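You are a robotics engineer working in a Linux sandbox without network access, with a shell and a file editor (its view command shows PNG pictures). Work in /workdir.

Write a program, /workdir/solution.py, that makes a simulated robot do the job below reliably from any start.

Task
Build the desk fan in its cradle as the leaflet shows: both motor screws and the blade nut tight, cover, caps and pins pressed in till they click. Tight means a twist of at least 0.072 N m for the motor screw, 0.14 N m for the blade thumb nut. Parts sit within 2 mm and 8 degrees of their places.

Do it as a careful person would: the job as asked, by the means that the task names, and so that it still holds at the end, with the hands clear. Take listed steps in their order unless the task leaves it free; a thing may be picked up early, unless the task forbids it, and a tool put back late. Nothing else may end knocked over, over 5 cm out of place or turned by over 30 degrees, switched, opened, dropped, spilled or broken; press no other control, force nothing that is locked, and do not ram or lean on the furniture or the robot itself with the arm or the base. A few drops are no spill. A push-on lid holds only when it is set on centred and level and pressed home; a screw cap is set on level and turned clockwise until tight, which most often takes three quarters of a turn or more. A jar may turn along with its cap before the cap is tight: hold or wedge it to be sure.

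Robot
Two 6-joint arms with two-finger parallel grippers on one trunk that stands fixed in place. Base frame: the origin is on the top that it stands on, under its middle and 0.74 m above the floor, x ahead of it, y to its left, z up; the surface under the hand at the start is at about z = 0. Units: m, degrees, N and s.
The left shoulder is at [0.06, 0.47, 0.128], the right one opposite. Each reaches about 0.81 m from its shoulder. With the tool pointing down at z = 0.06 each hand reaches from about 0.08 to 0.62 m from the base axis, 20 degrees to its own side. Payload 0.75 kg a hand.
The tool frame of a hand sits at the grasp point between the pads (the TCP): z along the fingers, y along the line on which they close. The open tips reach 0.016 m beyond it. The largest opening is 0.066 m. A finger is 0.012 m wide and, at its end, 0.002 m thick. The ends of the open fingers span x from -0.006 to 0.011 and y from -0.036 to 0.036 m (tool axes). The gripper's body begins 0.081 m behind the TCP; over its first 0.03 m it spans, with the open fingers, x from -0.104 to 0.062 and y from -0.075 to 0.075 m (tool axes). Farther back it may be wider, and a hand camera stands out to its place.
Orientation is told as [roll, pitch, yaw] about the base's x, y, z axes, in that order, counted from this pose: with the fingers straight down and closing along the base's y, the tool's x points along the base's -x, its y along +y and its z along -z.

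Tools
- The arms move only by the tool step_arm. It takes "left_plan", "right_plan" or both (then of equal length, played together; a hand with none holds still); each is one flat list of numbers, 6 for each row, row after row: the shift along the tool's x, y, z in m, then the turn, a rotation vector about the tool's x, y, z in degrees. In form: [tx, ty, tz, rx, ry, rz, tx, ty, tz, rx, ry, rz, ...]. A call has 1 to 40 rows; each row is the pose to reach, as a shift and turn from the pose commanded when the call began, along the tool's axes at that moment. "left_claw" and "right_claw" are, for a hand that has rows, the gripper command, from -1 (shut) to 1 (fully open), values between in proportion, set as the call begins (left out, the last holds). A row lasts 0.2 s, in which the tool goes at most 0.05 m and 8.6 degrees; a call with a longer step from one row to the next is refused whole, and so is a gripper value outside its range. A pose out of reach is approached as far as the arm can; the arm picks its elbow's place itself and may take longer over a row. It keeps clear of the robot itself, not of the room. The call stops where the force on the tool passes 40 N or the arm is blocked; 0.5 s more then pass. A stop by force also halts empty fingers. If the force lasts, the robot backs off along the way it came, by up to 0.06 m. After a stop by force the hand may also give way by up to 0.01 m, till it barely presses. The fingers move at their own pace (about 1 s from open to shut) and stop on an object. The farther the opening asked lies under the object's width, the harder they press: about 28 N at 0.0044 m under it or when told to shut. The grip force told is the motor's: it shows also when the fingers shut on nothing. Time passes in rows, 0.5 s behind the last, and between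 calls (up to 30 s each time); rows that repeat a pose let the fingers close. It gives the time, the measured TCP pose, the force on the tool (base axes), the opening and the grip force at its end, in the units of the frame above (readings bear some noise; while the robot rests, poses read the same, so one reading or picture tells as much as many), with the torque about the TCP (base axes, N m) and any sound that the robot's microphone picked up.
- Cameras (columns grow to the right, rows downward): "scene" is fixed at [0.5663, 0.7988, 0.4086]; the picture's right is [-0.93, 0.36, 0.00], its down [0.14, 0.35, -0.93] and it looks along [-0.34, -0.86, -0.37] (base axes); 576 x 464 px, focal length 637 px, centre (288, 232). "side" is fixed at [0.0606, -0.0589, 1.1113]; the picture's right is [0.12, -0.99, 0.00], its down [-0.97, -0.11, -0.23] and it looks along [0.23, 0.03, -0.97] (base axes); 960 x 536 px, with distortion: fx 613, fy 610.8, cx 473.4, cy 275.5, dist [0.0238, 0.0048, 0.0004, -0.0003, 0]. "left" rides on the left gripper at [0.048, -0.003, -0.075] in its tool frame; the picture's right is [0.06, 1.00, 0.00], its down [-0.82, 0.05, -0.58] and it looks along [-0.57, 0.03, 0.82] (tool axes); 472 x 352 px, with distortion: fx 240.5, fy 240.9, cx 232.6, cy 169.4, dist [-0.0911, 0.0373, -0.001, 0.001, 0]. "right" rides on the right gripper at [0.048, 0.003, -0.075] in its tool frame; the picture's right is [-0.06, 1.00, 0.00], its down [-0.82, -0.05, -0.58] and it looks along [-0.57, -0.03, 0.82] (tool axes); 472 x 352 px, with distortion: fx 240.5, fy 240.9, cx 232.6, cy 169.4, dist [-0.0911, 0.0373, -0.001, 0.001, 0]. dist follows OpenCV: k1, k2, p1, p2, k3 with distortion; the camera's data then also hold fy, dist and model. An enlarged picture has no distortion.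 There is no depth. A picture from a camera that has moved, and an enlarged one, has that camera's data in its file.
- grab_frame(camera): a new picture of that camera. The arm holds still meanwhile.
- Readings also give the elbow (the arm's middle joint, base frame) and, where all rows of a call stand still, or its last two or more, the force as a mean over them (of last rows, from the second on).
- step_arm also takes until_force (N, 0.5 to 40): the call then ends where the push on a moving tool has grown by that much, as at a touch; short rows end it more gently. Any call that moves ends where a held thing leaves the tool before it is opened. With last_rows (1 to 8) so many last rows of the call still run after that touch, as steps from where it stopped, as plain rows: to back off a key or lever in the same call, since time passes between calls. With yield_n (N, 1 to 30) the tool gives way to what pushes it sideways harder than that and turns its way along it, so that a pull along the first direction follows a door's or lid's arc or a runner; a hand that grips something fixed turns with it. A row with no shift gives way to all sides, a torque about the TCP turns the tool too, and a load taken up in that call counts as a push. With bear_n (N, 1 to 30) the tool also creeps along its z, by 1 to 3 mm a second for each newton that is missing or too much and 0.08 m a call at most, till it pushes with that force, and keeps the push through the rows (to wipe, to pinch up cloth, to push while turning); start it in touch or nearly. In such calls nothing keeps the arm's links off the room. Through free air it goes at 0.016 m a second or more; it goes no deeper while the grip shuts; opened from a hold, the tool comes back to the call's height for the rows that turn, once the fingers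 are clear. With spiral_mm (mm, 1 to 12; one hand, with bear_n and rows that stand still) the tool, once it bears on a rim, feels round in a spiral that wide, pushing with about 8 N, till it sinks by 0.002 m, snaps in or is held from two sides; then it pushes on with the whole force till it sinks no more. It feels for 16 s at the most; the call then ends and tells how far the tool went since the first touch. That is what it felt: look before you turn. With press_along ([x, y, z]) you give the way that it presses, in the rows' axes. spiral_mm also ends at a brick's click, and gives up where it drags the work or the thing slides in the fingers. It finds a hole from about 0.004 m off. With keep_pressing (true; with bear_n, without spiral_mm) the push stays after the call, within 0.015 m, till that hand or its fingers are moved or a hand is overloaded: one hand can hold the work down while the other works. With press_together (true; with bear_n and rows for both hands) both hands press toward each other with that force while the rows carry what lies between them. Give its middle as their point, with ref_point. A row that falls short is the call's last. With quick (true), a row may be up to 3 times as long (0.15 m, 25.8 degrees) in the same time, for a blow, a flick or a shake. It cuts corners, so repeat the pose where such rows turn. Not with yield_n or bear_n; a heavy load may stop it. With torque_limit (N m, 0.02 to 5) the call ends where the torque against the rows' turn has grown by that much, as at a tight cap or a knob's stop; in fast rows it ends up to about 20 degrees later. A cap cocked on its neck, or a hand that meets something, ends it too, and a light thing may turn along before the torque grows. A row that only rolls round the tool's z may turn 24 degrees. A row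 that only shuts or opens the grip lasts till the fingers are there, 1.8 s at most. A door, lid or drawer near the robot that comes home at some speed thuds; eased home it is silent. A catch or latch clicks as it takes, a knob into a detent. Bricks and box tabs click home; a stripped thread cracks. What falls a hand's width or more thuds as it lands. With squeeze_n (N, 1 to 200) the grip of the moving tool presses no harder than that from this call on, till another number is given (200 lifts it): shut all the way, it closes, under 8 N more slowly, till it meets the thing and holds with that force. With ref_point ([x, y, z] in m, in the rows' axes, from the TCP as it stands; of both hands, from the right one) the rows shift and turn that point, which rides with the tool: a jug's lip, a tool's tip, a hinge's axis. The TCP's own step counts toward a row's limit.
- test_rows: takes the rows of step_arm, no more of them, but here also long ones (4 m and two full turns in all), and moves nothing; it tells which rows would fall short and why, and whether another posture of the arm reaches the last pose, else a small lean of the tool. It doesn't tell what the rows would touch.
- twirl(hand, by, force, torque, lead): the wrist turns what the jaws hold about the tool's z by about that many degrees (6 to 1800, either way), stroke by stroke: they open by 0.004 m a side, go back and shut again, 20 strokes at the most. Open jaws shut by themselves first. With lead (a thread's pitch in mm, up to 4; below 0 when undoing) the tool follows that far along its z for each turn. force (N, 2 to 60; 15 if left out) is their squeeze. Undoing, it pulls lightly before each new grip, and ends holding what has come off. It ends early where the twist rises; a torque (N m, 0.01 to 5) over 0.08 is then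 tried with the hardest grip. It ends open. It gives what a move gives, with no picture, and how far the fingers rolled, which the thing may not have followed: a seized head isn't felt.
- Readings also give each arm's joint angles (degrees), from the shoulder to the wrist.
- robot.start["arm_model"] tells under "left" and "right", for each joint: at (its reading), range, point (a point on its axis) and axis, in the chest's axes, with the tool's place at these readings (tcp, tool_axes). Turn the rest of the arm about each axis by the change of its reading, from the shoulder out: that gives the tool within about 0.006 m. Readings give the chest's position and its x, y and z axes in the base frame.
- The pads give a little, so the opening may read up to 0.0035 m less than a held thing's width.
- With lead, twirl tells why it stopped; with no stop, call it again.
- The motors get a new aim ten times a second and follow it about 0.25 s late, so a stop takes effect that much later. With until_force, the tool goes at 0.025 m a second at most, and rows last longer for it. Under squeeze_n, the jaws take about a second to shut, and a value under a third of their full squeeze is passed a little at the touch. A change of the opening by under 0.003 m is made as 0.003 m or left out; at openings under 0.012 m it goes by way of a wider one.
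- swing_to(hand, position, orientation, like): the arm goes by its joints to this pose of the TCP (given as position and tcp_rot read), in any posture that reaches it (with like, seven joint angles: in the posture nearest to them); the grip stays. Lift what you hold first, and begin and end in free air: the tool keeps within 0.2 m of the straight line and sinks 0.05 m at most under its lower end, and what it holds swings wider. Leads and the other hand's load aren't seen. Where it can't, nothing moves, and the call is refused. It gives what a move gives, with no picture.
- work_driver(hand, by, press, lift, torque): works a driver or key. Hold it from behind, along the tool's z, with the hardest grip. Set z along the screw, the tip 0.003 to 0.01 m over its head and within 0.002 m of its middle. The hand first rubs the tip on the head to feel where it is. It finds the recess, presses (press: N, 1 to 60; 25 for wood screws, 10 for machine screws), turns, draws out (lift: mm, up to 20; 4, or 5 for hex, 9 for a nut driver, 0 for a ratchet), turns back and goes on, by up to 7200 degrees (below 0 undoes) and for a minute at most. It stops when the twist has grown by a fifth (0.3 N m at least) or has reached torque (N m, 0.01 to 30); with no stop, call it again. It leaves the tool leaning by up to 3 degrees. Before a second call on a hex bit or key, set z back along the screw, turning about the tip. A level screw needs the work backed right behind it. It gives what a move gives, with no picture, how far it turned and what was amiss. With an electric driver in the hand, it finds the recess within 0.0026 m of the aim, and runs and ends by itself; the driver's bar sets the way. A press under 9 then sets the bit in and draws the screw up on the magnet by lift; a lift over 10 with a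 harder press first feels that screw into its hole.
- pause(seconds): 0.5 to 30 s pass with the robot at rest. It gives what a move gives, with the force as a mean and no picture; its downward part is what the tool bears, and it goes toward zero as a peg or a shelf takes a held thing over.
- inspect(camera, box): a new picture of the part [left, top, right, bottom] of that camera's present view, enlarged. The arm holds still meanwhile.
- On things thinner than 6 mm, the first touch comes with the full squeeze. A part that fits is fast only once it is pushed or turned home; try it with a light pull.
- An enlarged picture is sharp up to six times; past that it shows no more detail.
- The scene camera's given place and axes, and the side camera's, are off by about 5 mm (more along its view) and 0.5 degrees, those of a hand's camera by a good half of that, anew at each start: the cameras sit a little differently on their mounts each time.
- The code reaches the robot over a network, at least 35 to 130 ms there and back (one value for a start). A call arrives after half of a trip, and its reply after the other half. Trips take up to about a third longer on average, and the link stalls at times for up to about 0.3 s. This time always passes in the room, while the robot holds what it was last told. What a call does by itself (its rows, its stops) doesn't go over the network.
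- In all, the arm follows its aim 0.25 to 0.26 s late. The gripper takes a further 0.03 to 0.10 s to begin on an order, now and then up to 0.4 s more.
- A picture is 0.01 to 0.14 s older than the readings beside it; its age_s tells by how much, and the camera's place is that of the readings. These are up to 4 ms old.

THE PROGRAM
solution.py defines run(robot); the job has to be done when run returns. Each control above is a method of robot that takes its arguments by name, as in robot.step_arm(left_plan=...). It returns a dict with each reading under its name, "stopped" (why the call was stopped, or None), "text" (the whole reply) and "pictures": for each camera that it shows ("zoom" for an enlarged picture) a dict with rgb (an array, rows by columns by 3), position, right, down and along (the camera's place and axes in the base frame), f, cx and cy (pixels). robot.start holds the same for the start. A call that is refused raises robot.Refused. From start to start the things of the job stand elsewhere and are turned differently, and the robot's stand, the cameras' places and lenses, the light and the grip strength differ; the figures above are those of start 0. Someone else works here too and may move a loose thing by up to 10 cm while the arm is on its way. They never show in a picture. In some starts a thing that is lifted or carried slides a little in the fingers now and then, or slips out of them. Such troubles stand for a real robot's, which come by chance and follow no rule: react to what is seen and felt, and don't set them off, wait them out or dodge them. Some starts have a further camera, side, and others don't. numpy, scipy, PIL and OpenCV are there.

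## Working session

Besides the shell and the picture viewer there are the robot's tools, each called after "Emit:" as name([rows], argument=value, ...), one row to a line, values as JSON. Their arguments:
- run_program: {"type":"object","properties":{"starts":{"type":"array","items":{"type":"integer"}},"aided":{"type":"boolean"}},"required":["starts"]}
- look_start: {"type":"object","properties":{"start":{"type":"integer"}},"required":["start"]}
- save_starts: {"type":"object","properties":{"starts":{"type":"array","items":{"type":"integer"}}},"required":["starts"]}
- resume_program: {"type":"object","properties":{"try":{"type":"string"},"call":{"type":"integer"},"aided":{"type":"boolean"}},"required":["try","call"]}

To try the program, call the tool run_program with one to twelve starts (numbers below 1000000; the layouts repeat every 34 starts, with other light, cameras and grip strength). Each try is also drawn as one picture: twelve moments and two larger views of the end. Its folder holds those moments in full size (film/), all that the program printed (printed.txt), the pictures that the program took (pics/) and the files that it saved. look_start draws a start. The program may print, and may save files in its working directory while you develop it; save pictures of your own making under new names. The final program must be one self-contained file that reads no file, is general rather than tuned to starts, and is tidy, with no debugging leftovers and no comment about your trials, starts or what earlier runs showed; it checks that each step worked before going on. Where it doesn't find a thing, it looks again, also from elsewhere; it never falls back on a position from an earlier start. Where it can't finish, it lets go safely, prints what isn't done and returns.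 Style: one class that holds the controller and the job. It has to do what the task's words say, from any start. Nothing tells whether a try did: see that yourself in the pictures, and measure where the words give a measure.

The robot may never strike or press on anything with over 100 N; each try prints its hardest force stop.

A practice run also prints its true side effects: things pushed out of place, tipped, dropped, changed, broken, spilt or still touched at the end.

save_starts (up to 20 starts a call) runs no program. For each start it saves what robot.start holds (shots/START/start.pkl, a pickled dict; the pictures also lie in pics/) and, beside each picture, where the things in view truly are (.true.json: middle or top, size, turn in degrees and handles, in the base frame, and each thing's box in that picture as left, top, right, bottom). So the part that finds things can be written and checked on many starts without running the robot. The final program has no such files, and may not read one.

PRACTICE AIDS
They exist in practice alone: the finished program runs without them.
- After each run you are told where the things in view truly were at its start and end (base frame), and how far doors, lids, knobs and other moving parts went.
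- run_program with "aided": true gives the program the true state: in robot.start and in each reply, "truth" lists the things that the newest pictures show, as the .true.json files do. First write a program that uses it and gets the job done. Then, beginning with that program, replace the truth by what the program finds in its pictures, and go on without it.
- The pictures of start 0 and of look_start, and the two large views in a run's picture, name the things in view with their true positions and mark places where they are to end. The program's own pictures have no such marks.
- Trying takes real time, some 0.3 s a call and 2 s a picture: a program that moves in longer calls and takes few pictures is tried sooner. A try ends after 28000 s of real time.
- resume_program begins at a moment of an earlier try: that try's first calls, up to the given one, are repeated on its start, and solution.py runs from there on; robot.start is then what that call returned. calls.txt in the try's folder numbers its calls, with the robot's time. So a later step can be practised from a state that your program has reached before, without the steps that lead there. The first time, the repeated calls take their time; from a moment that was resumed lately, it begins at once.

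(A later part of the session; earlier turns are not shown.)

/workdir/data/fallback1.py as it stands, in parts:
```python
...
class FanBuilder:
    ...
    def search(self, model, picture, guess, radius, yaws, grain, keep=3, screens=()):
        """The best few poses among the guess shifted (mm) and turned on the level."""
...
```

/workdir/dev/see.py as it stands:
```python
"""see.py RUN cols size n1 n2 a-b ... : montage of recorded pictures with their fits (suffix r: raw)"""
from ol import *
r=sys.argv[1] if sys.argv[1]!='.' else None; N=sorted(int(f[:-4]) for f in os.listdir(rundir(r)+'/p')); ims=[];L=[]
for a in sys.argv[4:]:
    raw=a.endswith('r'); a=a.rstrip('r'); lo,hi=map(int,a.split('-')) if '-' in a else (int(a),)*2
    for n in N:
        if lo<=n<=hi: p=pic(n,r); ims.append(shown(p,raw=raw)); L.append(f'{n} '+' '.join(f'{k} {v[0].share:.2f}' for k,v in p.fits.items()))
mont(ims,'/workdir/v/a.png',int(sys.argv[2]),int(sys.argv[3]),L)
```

```bash
cd /workdir; dev/lq 076_start3 400 | sed -n '/motor screws/,$p' | grep -v "None$" | head -90 | cut -c1-150; dev/lq 076_start4 400 | sed -n '/= motor/,$p' | head -20
```

```text
[322 528s 396r] ===== setting the motor screws
[322 528s 397r] >> pick motor screw 11 left  lean 0 at [133.05 100.    21.  ]
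[333 541s 401r] settle 1.02
[336 544s 404r] >> insert motor screw [24.69 30.15 23.97  0.    0.    0.41]
[340 551s 407r] DROPPED motor screw [14.9  26.11 78.19] truth [('motor screw', [33.0, 1.0, 14.0], 39.0, 79), ('motor screw', [133.
[341 552s 407r] TROUBLE test drop of motor screw
[341 552s 407r] >> recover
[341 552s 407r] >> find motor screw 11
[391 713s 522r] examine [-0.  3.] ([0],) like 0.69 -> motor screw [-7.35 10.01 11.7 ] tilt 80 yaw 67 ERR [-40.5   8.6  -2.4]
[391 713s 522r] >> stand_up motor screw 11
[391 713s 522r] >> set_aside motor screw 11
[391 713s 529r] TROUBLE the fingers can't get at the motor screw
[391 713s 529r] >> recover
[391 713s 529r] >> find motor screw 11
[732 1321s 853r] examine [30.  0.] ([0],) like 0.75 -> motor screw [ 27.98 -10.67   9.65] tilt 66 yaw -51 ERR [ -5.3 -11.4  -4.5]
[732 1321s 853r] >> stand_up motor screw 11
[732 1321s 853r] >> set_aside motor screw 11
[732 1321s 857r] >> pick motor screw 11 right rough lean 10 at [22.85 -4.32  6.08]
[735 1334s 861r] locate motor screw 11 True share 0.67 ex 0.34 n 140 moved [-0.22 -0.51 -0.04 -1.84 -0.15 -0.  ] ERR [-12.  -13.3 
[737 1336s 862r] locate motor screw 11 True share 0.59 ex 0.30 n 135 moved [ 0.1   0.11 -0.82  0.8  -1.94 -0.  ] ERR [-12.3 -12.7 
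[743 1343s 865r] settle 1.51
[745 1345s 866r] TROUBLE the fingers missed the motor screw
[745 1345s 866r] >> recover
[749 1350s 868r] >> find motor screw 11
[1097 2036s 1207r] examine [0. 4.] ([0],) like 0.61 -> motor screw [-4.59  8.28  8.37] tilt 77 yaw 73 ERR [-44.7   0.9  -5.7]
[1097 2036s 1207r] >> stand_up motor screw 11
[1097 2036s 1207r] >> set_aside motor screw 11
[1097 2036s 1212r] TROUBLE the fingers can't get at the motor screw
[1097 2036s 1212r] >> recover
[1101 2048s 1214r] >> find motor screw 11
[1827 3547s 1889r] TROUBLE the motor screw wasn't found
[1827 3547s 1889r] >> recover
[1827 3547s 1889r] >> find motor screw 11
[1995 3949s 2059r] examine [-59.  87.] ([np.float64(47.0)],) like 0.61 -> motor screw [-58.95  87.1   51.1 ] tilt 92 yaw -88 ERR [
[1995 3949s 2059r] >> stand_up motor screw 11
[1995 3949s 2059r] >> set_aside motor screw 11
[1995 3949s 2063r] >> pick motor screw 11 left rough lean 10 at [-58.67  78.21  51.39]
[1998 3959s 2065r] locate motor screw 11 True share 0.51 ex 0.25 n 122 moved [0.28 0.04 0.6  1.51 5.09 0.01] ERR [-99.1  70.3  38.
[2000 3961s 2066r] locate motor screw 11 False share 0.45 ex 0.26 n 108 moved [ 0.46 -0.11 -0.48  0.07  2.55 -0.01] ERR [-99.1  70
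[2001 3961s 2066r] locate motor screw 11 True share 0.59 ex 0.29 n 140 moved [ 0.11  0.11  0.84 -0.44  7.65  0.  ] ERR [-99.9  72.
[2008 3969s 2069r] TROUBLE the fingers missed the motor screw
[2008 3969s 2069r] Traceback (most recent call last):
  File "/workdir/dev/run.py", line 88, in run
    try: fn(robot)
  File "solution.py", line 6, in run
    job(robot, limit=9)
  File "/workdir/dev/run.py", line 162, in job
    log('=====',name); step()
  File "fan", line 2126, in set_screws
    self.put(screw, self.the(MOTOR), [(x, 0, 13)], 8.4, 2.5)
  File "fan", line 2013, in put
    self.persist(thing, self.fit_in, thing, *arguments, **options)
  File "fan", line 1893, in persist
    return step(*arguments, **options)
  File "fan", line 1995, in fit_in
    arm, place = self.mount(thing, guide, spots, entry, proud)
  File "fan", line 1958, in mount
    self.stand_up(thing)
  File "/workdir/dev/run.py", line 148, in g
    log('>>',name,*show(s,*a,**k)); return f(s,*a,**k)
  File "fan", line 1796, in stand_up
    way = self.fetch(thing, [shift(*spot) @ turn(z=yaw) for spot in spots for yaw in range(0, 360, 30)], ["rack"])
  File "fan", line 1839, in fetch
    self.set_aside(thing, seats, touching)
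  File "/workdir/dev/run.py", line 148, in g
    log('>>',name,*show(s,*a,**k)); return f(s,*a,**k)
  File "fan", line 1784, in set_aside
    self.pick(way.arm, thing, way.grasp)
  File "/workdir/dev/run.py", line 148, in g
    log('>>',name,*show(s,*a,**k)); return f(s,*a,**k)
  File "fan", line 1694, in pick
    raise Trouble(f"the fingers missed the {part.name}")
run.Trouble: the fingers missed the motor screw
[429 858s 606r] ===== motor
[429 858s 606r] >> pick motor 5 right  lean 20 at [-103.96   -0.11    0.3 ]
[448 881s 613r] >> insert motor [  0.09  29.04  11.     0.     0.   179.87]
[452 893s 617r] DROPPED motor [-16.48  24.    84.04] truth [('eared motor', [5.0, -14.0, 24.0], 166.0, 114)]
[453 894s 617r] TROUBLE test drop of motor
[453 894s 617r] >> recover
[453 894s 617r] >> find motor 5
[459 908s 662r] examine [-16.  24.] ([np.float64(11.0), np.float64(23.0), np.float64(46.0)], 35) like 0.33 -> None
[463 944s 683r] examine [-16.  24.] ([np.float64(11.0), np.float64(23.0)], 35) like 0.40 -> None
[468 958s 688r] detect motor None
[468 958s 688r] Traceback (most recent call last):
  File "/workdir/dev/run.py", line 88, in run
    try: fn(robot)
  File "solution.py", line 6, in run
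    job(robot, limit=9)
  File "/workdir/dev/run.py", line 162, in job
    log('=====',name); step()
  File "fan", line 2146, in <lambda>
    "motor": lambda: put(the(MOTOR), the(HOUSING), [(0, 29, 3)], 12.1, 3),
  File "fan", line 2013, in put
```

```bash
cd /workdir; dev/lt 076_start3 "DROPPED" 0 8 | cut -c1-150; cd dev; python3 see.py 076_start3 3 520 342-352 2>&1 | tail -3
```

```text
[340 551s] DROPPED motor screw [14.9 26.11 78.19] truth [('motor screw', [33.0, 1.0, 14.0], 39.0, 79), ('motor screw', [133.0, 60.0, 30.0], 0.0, 0)]
[341 552s] TROUBLE test drop of motor screw
[341 552s] >> recover
[341 552s] >> find motor screw 11
[346 564s] examine [15. 26.] ([np.float64(11.0), np.float64(38.0), np.float64(23.0), np.float64(57.0)], 35) like 0.60 -> None
[357 608s] examine [-0. 55.] ([np.float64(11.0)],) like 0.53 -> None
[362 623s] examine [24. -8.] ([np.float64(11.0)],) like 0.42 -> None
[366 636s] examine [-121. 37.] ([np.float64(11.0)],) like 0.23 -> None
[370 650s] examine [-64. -48.] ([np.float64(54.0)],) like 0.33 -> None
```

View /workdir/v/a.png

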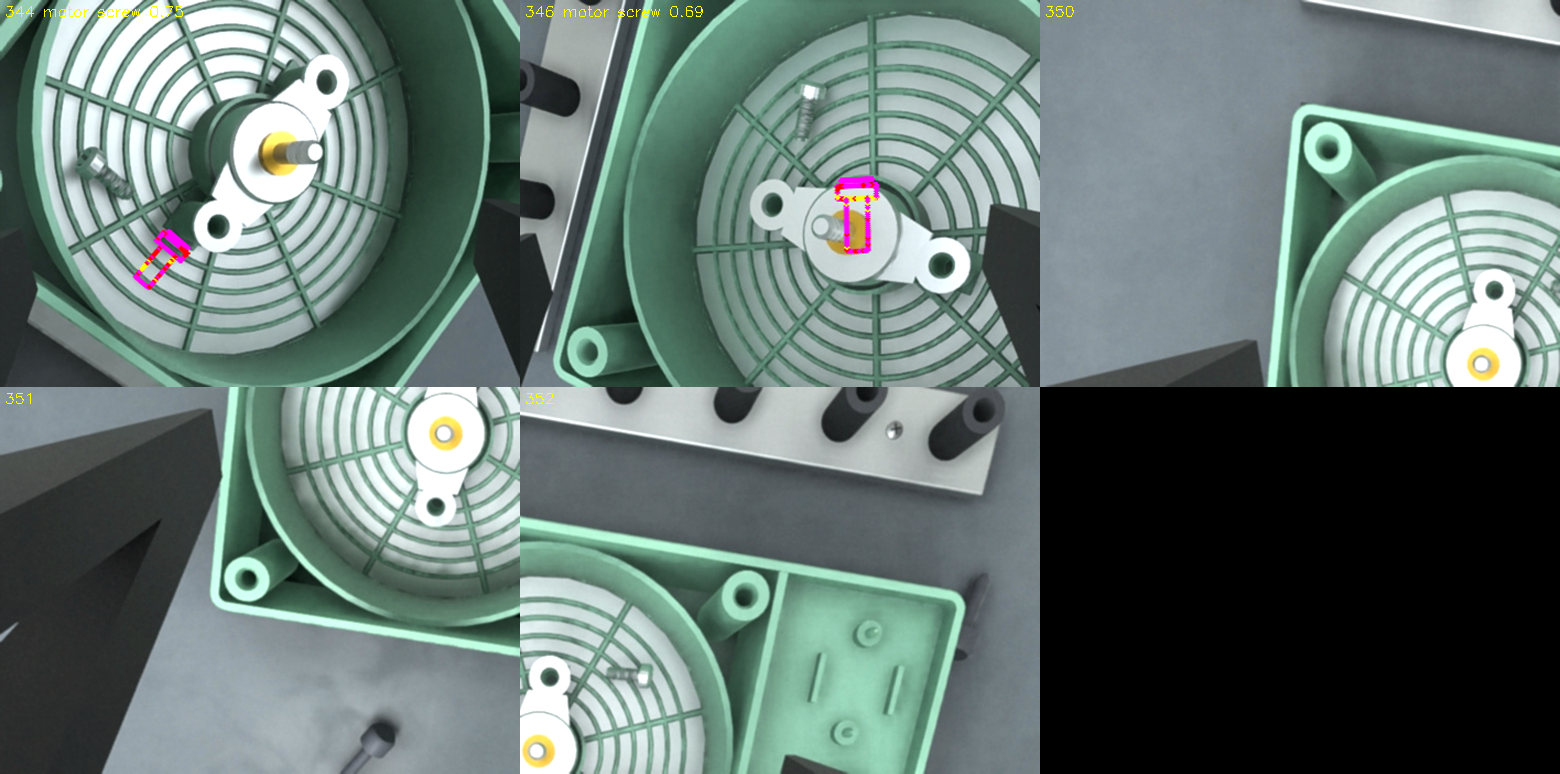

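```bash
cd /workdir/runs; python3 - <<'E'
import glob,re,collections
picks=collections.Counter(); slides=collections.defaultdict(list)
for f in sorted(glob.glob('06[3-9]*/log.txt')+glob.glob('07*/log.txt')):
    cur=None; 
    for l in open(f):
        m=re.search(r'>> pick ([a-z ]+) \d+',l)
        if m: cur=m.group(1); picks[cur]+=1; k=0
        m=re.search(r'check_load ([a-z ]+) w ([\d.]+) share ([\d.]+).*moved \[([^\]]*)\]',l)
        if m:
            v=[float(x) for x in m.group(4).split()]
            k+=1
            if max(map(abs,v[:3]))>2.8 or max(map(abs,v[3:]))>7:
                s=slides[m.group(1)]
                key=(f[:-8],picks[cur])
                if not s or s[-1][0]!=key: s.append((key,k,m.group(3),[round(x) for x in v]))
for p,n in picks.items():
    print(p,n,len(slides[p]))
    for s in slides[p][:9]: print('    ',s[0][0],s[1:])
E
```

```text
push pin 110 10
     063_start10 (1, '0.40', [1, 0, -1, 1, 11, 0])
     063_start21 (2, '0.68', [0, 1, 0, 1, -9, 0])
     064_start0 (1, '0.92', [3, 0, 1, 0, -10, 0])
     065_start2 (1, '0.90', [3, -1, -2, 0, -1, 0])
     069_start14 (2, '0.97', [3, 1, 2, 1, -1, 0])
     069_start15 (1, '0.98', [4, 0, -1, 0, -10, 0])
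     069_start16 (1, '0.95', [2, -4, 0, -15, -7, 0])
     074_start14 (1, '0.97', [0, 4, 0, 9, 1, 0])
     076_start17 (4, '0.92', [3, 0, 0, 1, -3, 0])
housing 27 3
     065_start1 (2, '0.63', [1, 0, -5, 1, -1, 0])
     069_start13 (1, '0.76', [3, 1, -2, 4, -8, 3])
     076_start17 (2, '0.77', [2, 0, -3, 1, 2, 4])
motor 29 3
     064_start12 (2, '0.86', [0, 0, -4, 0, 0, 0])
     067_start6 (2, '0.86', [1, 0, -4, 0, 0, 0])
     069_start11 (2, '0.87', [0, 0, -4, 0, 0, 0])
motor screw 45 3
     064_start0 (1, '0.86', [-3, 0, 0, 0, 9, 0])
     076_start17 (1, '0.95', [-1, -2, 0, -7, 0, 0])
     076_start22 (1, '0.94', [3, 1, 0, 1, -10, 0])
electric driver 30 20
     063_start10 (3, '0.73', [-6, 0, 0, 0, 3, -2])
     063_start7 (4, '0.70', [4, 0, 0, 0, -2, 1])
     064_start0 (3, '0.80', [5, 0, 0, 0, -2, 0])
     064_start12 (1, '0.85', [7, 0, 0, 0, -3, 1])
     064_start23 (5, '0.76', [-3, 0, 0, 0, 1, 1])
     065_start1 (1, '0.69', [4, 0, -1, 0, -1, 2])
     065_start1 (5, '0.69', [3, 0, 1, 0, -1, 2])
     065_start18 (7, '0.82', [-3, 0, 0, 0, 1, 0])
     065_start2 (1, '0.70', [7, -1, -2, -1, -2, 2])
rotor 23 2
     076_start19 (2, '0.57', [-2, 1, -1, 9, 10, -1])
     076_start20 (2, '0.54', [0, 0, 3, -7, -8, 0])
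blade nut 28 3
     063_start7 (2, '0.71', [0, 0, 0, 0, 0, -13])
     065_start1 (2, '0.66', [0, 0, 0, 0, 0, -12])
     076_start22 (1, '0.87', [0, 1, -1, -3, -3, -7])
battery 44 0
speed board 20 3
     065_start2 (2, '0.61', [1, -4, -3, 1, 2, 0])
     076_start19 (2, '0.56', [0, 1, 0, 10, -6, -1])
     076_start20 (2, '0.53', [0, 0, 3, 1, 0, -1])
battery cover 23 2
     076_start20 (4, '0.74', [-15, -1, -1, -2, -8, 0])
     076_start20 (4, '0.83', [1, 0, 2, 0, -8, 0])
speed wheel cap 19 0
front guard 18 2
     065_start1 (2, '0.84', [-1, 0, -4, 0, 1, 1])
     076_start17 (2, '0.83', [4, 0, -1, 0, 0, 2])
hub cap 12 0
```

```bash
cd /workdir/dev; python3 see.py 076_start4 3 520 452-468 2>&1 | tail -3; cp ../v/a.png ../v/b.png; python3 see.py 076_start20 4 400 1002-1042 | tail -1
```

```text
(no output)
```

View /workdir/v/b.png

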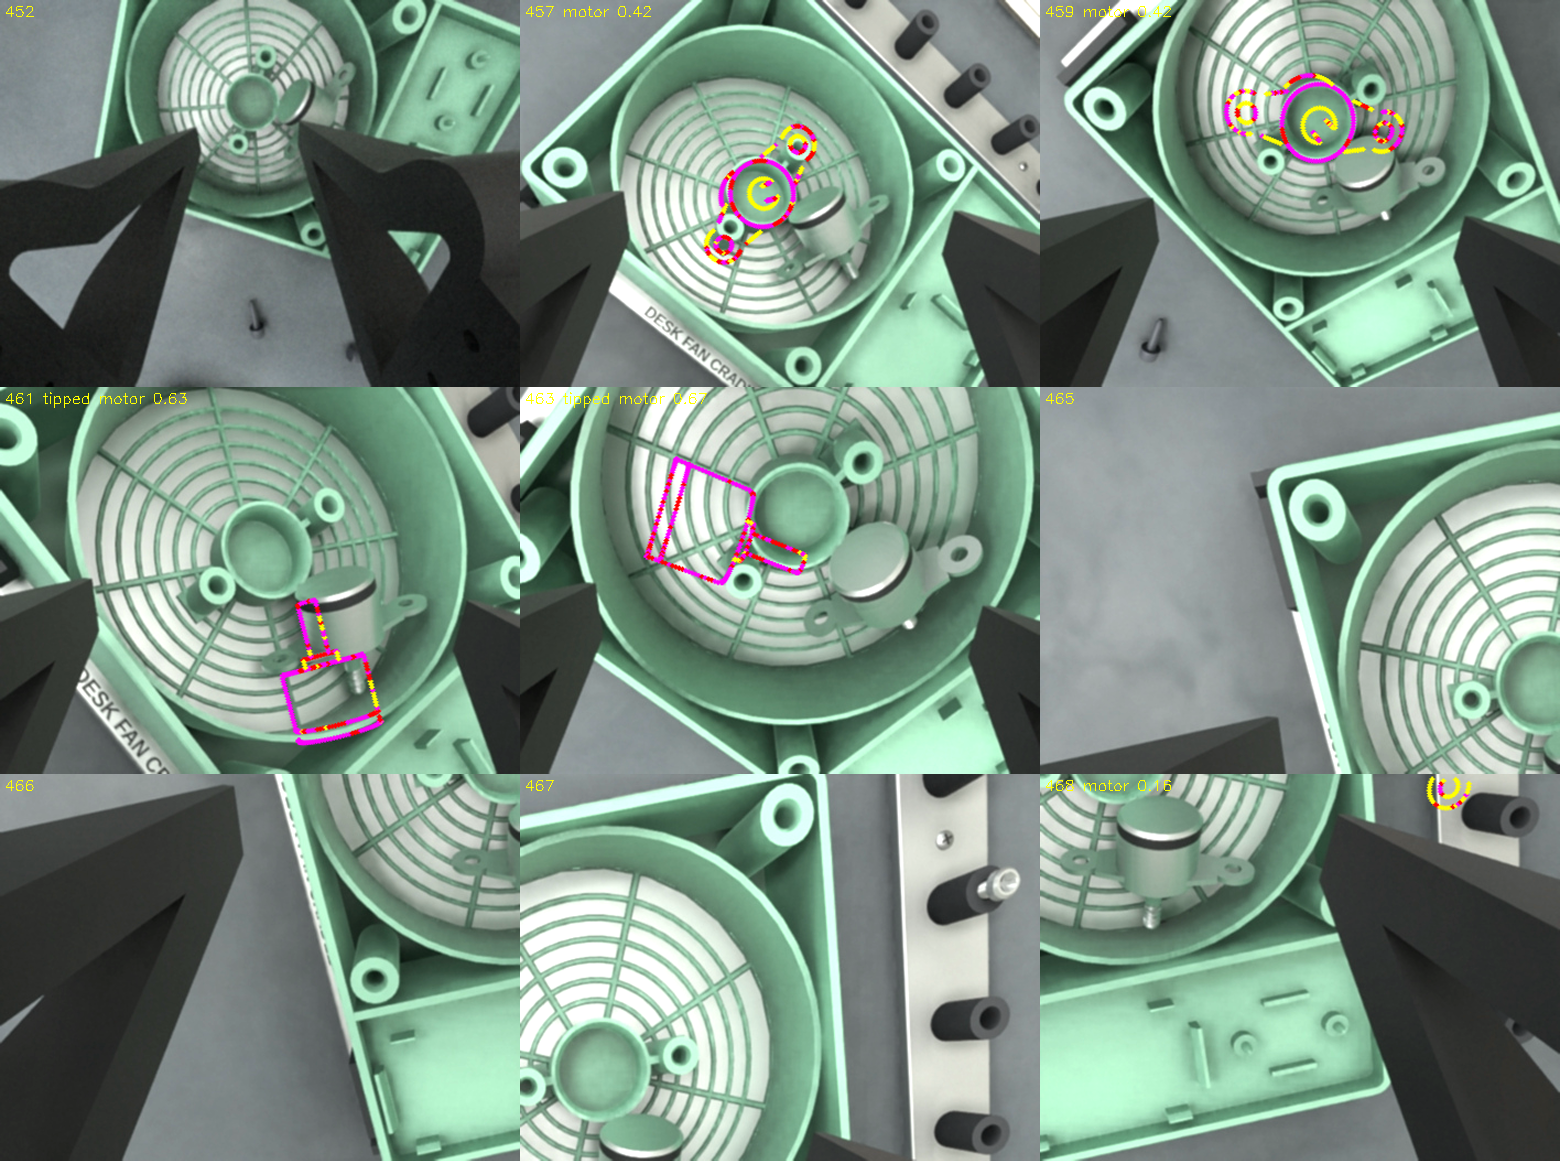

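View /workdir/v/a.png

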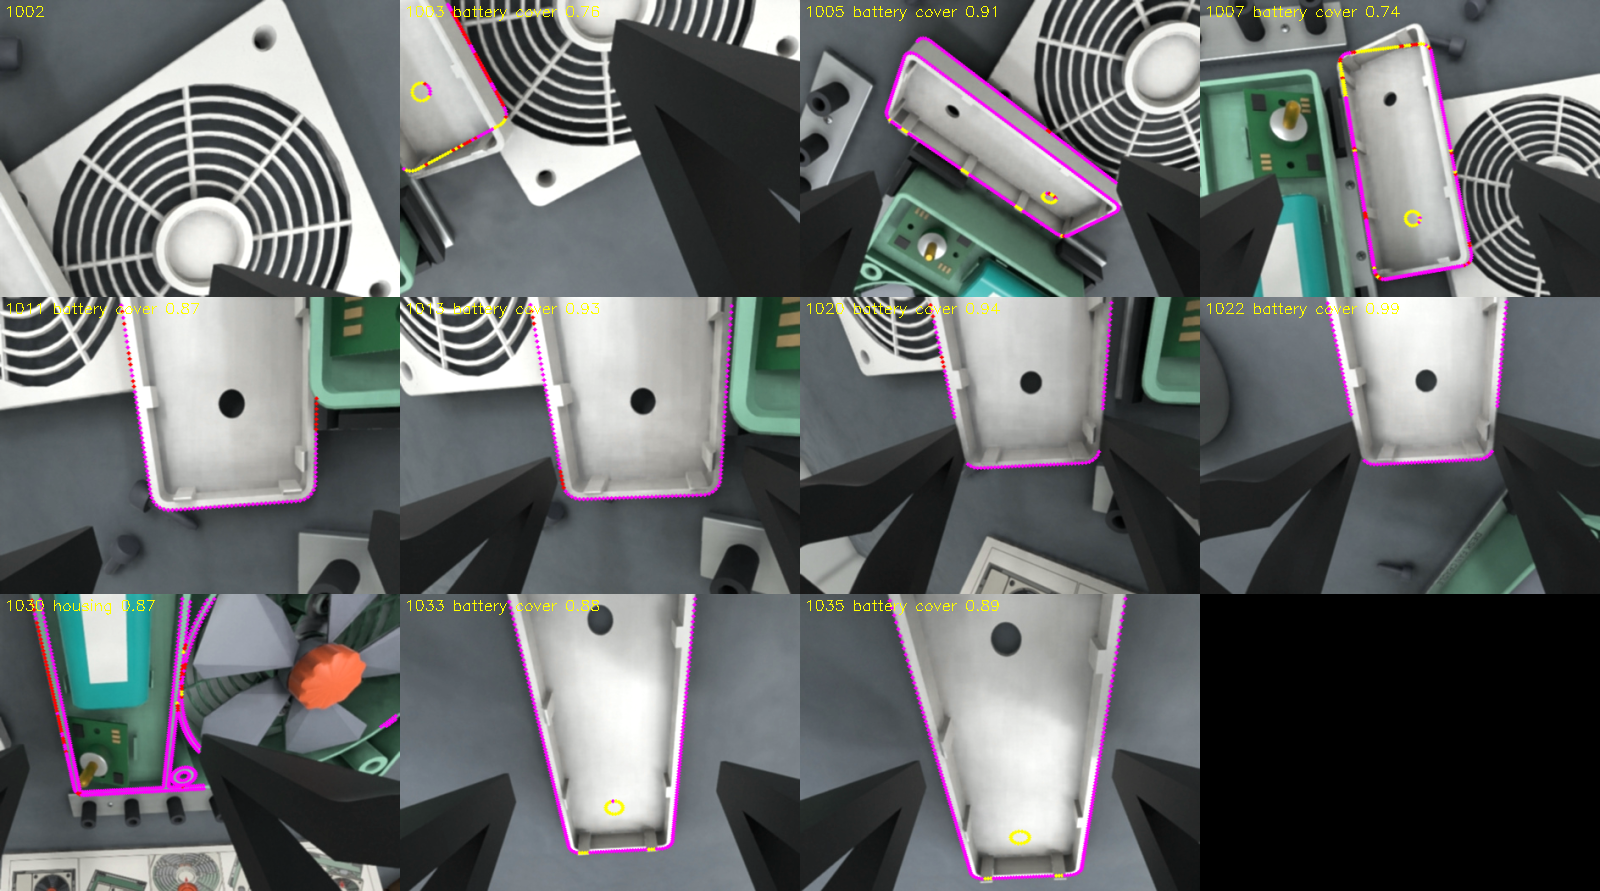

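```bash
cd /workdir; dev/lt 076_start20 "DROPPED speed board" 0 42 | cut -c1-160; cd dev; python3 see.py 076_start20 4 400 633-650 | tail -1;  cp ../v/a.png ../v/b.png; python3 see.py 076_start20 4 400 940-966 | tail -1
```

```text
[889 1492s] DROPPED speed board [29.75 -42.59 93.36] truth [('speed board', [30.0, -46.0, 67.0], -176.0, 12)]
[890 1493s] TROUBLE test drop of speed board
[890 1493s] >> recover
[890 1493s] >> find speed board 7
[895 1500s] examine [30. -43.] ([np.float64(47.0), np.float64(11.0), np.float64(64.0), np.float64(23.0), np.float64(36.0)], 35) like 0.71 -> speed boa
[895 1500s] >> pick speed board 7 right lean 4 at [30.1 -43.58 53.27]
[898 1536s] locate speed board 7 True share 0.88 ex 0.71 n 228 moved [-0.17 0.01 0.38 0.21 -0.06 -0.13] ERR [0.3 -0.6 0.3]
[900 1538s] locate speed board 7 True share 0.91 ex 0.83 n 207 moved [0.03 0.24 0.56 0.03 0.01 -0.01] ERR [0.3 -0.9 0.4]
[902 1540s] settle 0.78
[904 1542s] settle 0.38
[907 1545s] check_load speed board w 0.0149 share 0.65 ex 0.33 n 99 moved [0.17 -0.41 0.11 -0.56 0.18 1.79] ERR [-1. 0.1 -0.3]
[907 1545s] >> insert speed board [38.42 -72.79 50. -0.03 -0.18 -0.02]
[910 1560s] check_load speed board w 0.0149 share 0.53 ex 0.40 n 83 moved [0.2 0.18 3.22 0.87 -0.28 -1.29] ERR [-0.3 -0.2 0.6]
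[911 1560s] locate housing 1 True share 0.72 ex 0.56 n 361 moved [-0.37 0.1 -0.02 0.07 0.16 -0.06] ERR [0.2 -0.7 -0.5]
[913 1563s] check_load speed board w 0.0149 share 0.64 ex 0.50 n 99 moved [0.03 -1.27 1.34 0.26 0.95 1.06] ERR [-0.2 -0.3 1.5]
[914 1563s] locate housing 1 True share 0.72 ex 0.63 n 351 moved [0.48 0.26 0.18 0.09 -0.06 -0.03] ERR [0.7 -0.5 -0.3]
[925 1574s] settle 0.70
[926 1576s] lower 6.6 off [1.18 0.74 6.59 0.33 -0.34 0.17] xy [1.17 0.72]
[929 1578s] check_load speed board w 0.0149 share 0.71 ex 0.55 n 110 moved [-0.13 -1.37 1.57 0.17 2.4 1.6 ] ERR [-0.3 -1.2 1.6]
[930 1578s] locate housing 1 True share 0.75 ex 0.65 n 362 moved [-0.39 -0. 0.12 -0. 0.2 0.07] ERR [0.4 -0.5 -0.4]
[935 1584s] settle 0.42
[936 1585s] lower 6.6 off [1.41 1.75 6.64 0.72 -0.57 -0.01] xy [1.43 1.74]
[939 1588s] check_load speed board w 0.0149 share 0.74 ex 0.55 n 113 moved [-0.24 -1.42 1.73 -0.19 3.61 1.84] ERR [-0.7 -0.7 1.9]
[940 1588s] locate housing 1 True share 0.76 ex 0.65 n 360 moved [-0.2 -0.02 -0.07 -0.01 0.04 0.03] ERR [0.2 -0.5 -0.6]
[942 1590s] settle 0.41
[943 1592s] lower 2.4 off [-0.17 0.14 2.36 -0.01 -0.47 0.21] xy [-0.16 0.13]
[947 1596s] locate speed board 7 True share 0.88 ex 0.81 n 196 moved [0.54 0.91 -1.62 -0.32 0.26 -0.26] ERR [-0.3 -0.3 0.3]
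[948 1596s] locate housing 1 True share 0.81 ex 0.57 n 512 moved [0.27 0.28 -0.15 -0.04 -0.11 0.03] ERR [-0.6 -0.2 -0.6]
[949 1598s] ===== battery cover
[952 1603s] locate housing 1 True share 0.90 ex 0.54 n 524 moved [0.24 -0.5 0.47 -0.09 0.14 0.12] ERR [-0.3 -0.7 -0. ]
[952 1603s] >> pick battery cover 3 right lean 0 at [12.57 -358.65 0.26]
[955 1608s] locate battery cover 3 True share 1.00 ex 0.91 n 205 moved [-0.46 0.31 0.13 -0.1 0.14 0.02] ERR [0.1 -0.3 -0.1]
[957 1609s] locate battery cover 3 True share 1.00 ex 0.89 n 206 moved [0.22 -0.11 0.14 -0.05 -0. -0.04] ERR [0.3 -0.4 -0.1]
[958 1610s] settle 0.80
[959 1612s] settle 0.23
[962 1615s] check_load battery cover w 0.0557 share 1.00 ex 0.89 n 175 moved [-0.49 -0.14 0.04 0.04 -0.13 0.06] ERR [0.2 -0.1 -0.4]
[962 1615s] >> insert battery cover [0.92 -71.17 49.48 -0.02 0.19 0.14]
[966 1624s] DROPPED battery cover [11.63 -83.68 96.34] truth [('battery cover', [34.0, -138.0, 24.0], 4.0, 146)]
[967 1626s] TROUBLE test drop of battery cover
[967 1626s] >> recover
[967 1626s] >> find battery cover 3
[972 1633s] examine [11. -83.] ([0, np.float64(54.0), np.float64(64.0), np.float64(24.0), np.float64(11.0)], 35) like 0.54 -> None
[977 1666s] detect battery cover [33.04 -140.89 -5.82 0.25 1.16 -176.43]
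```

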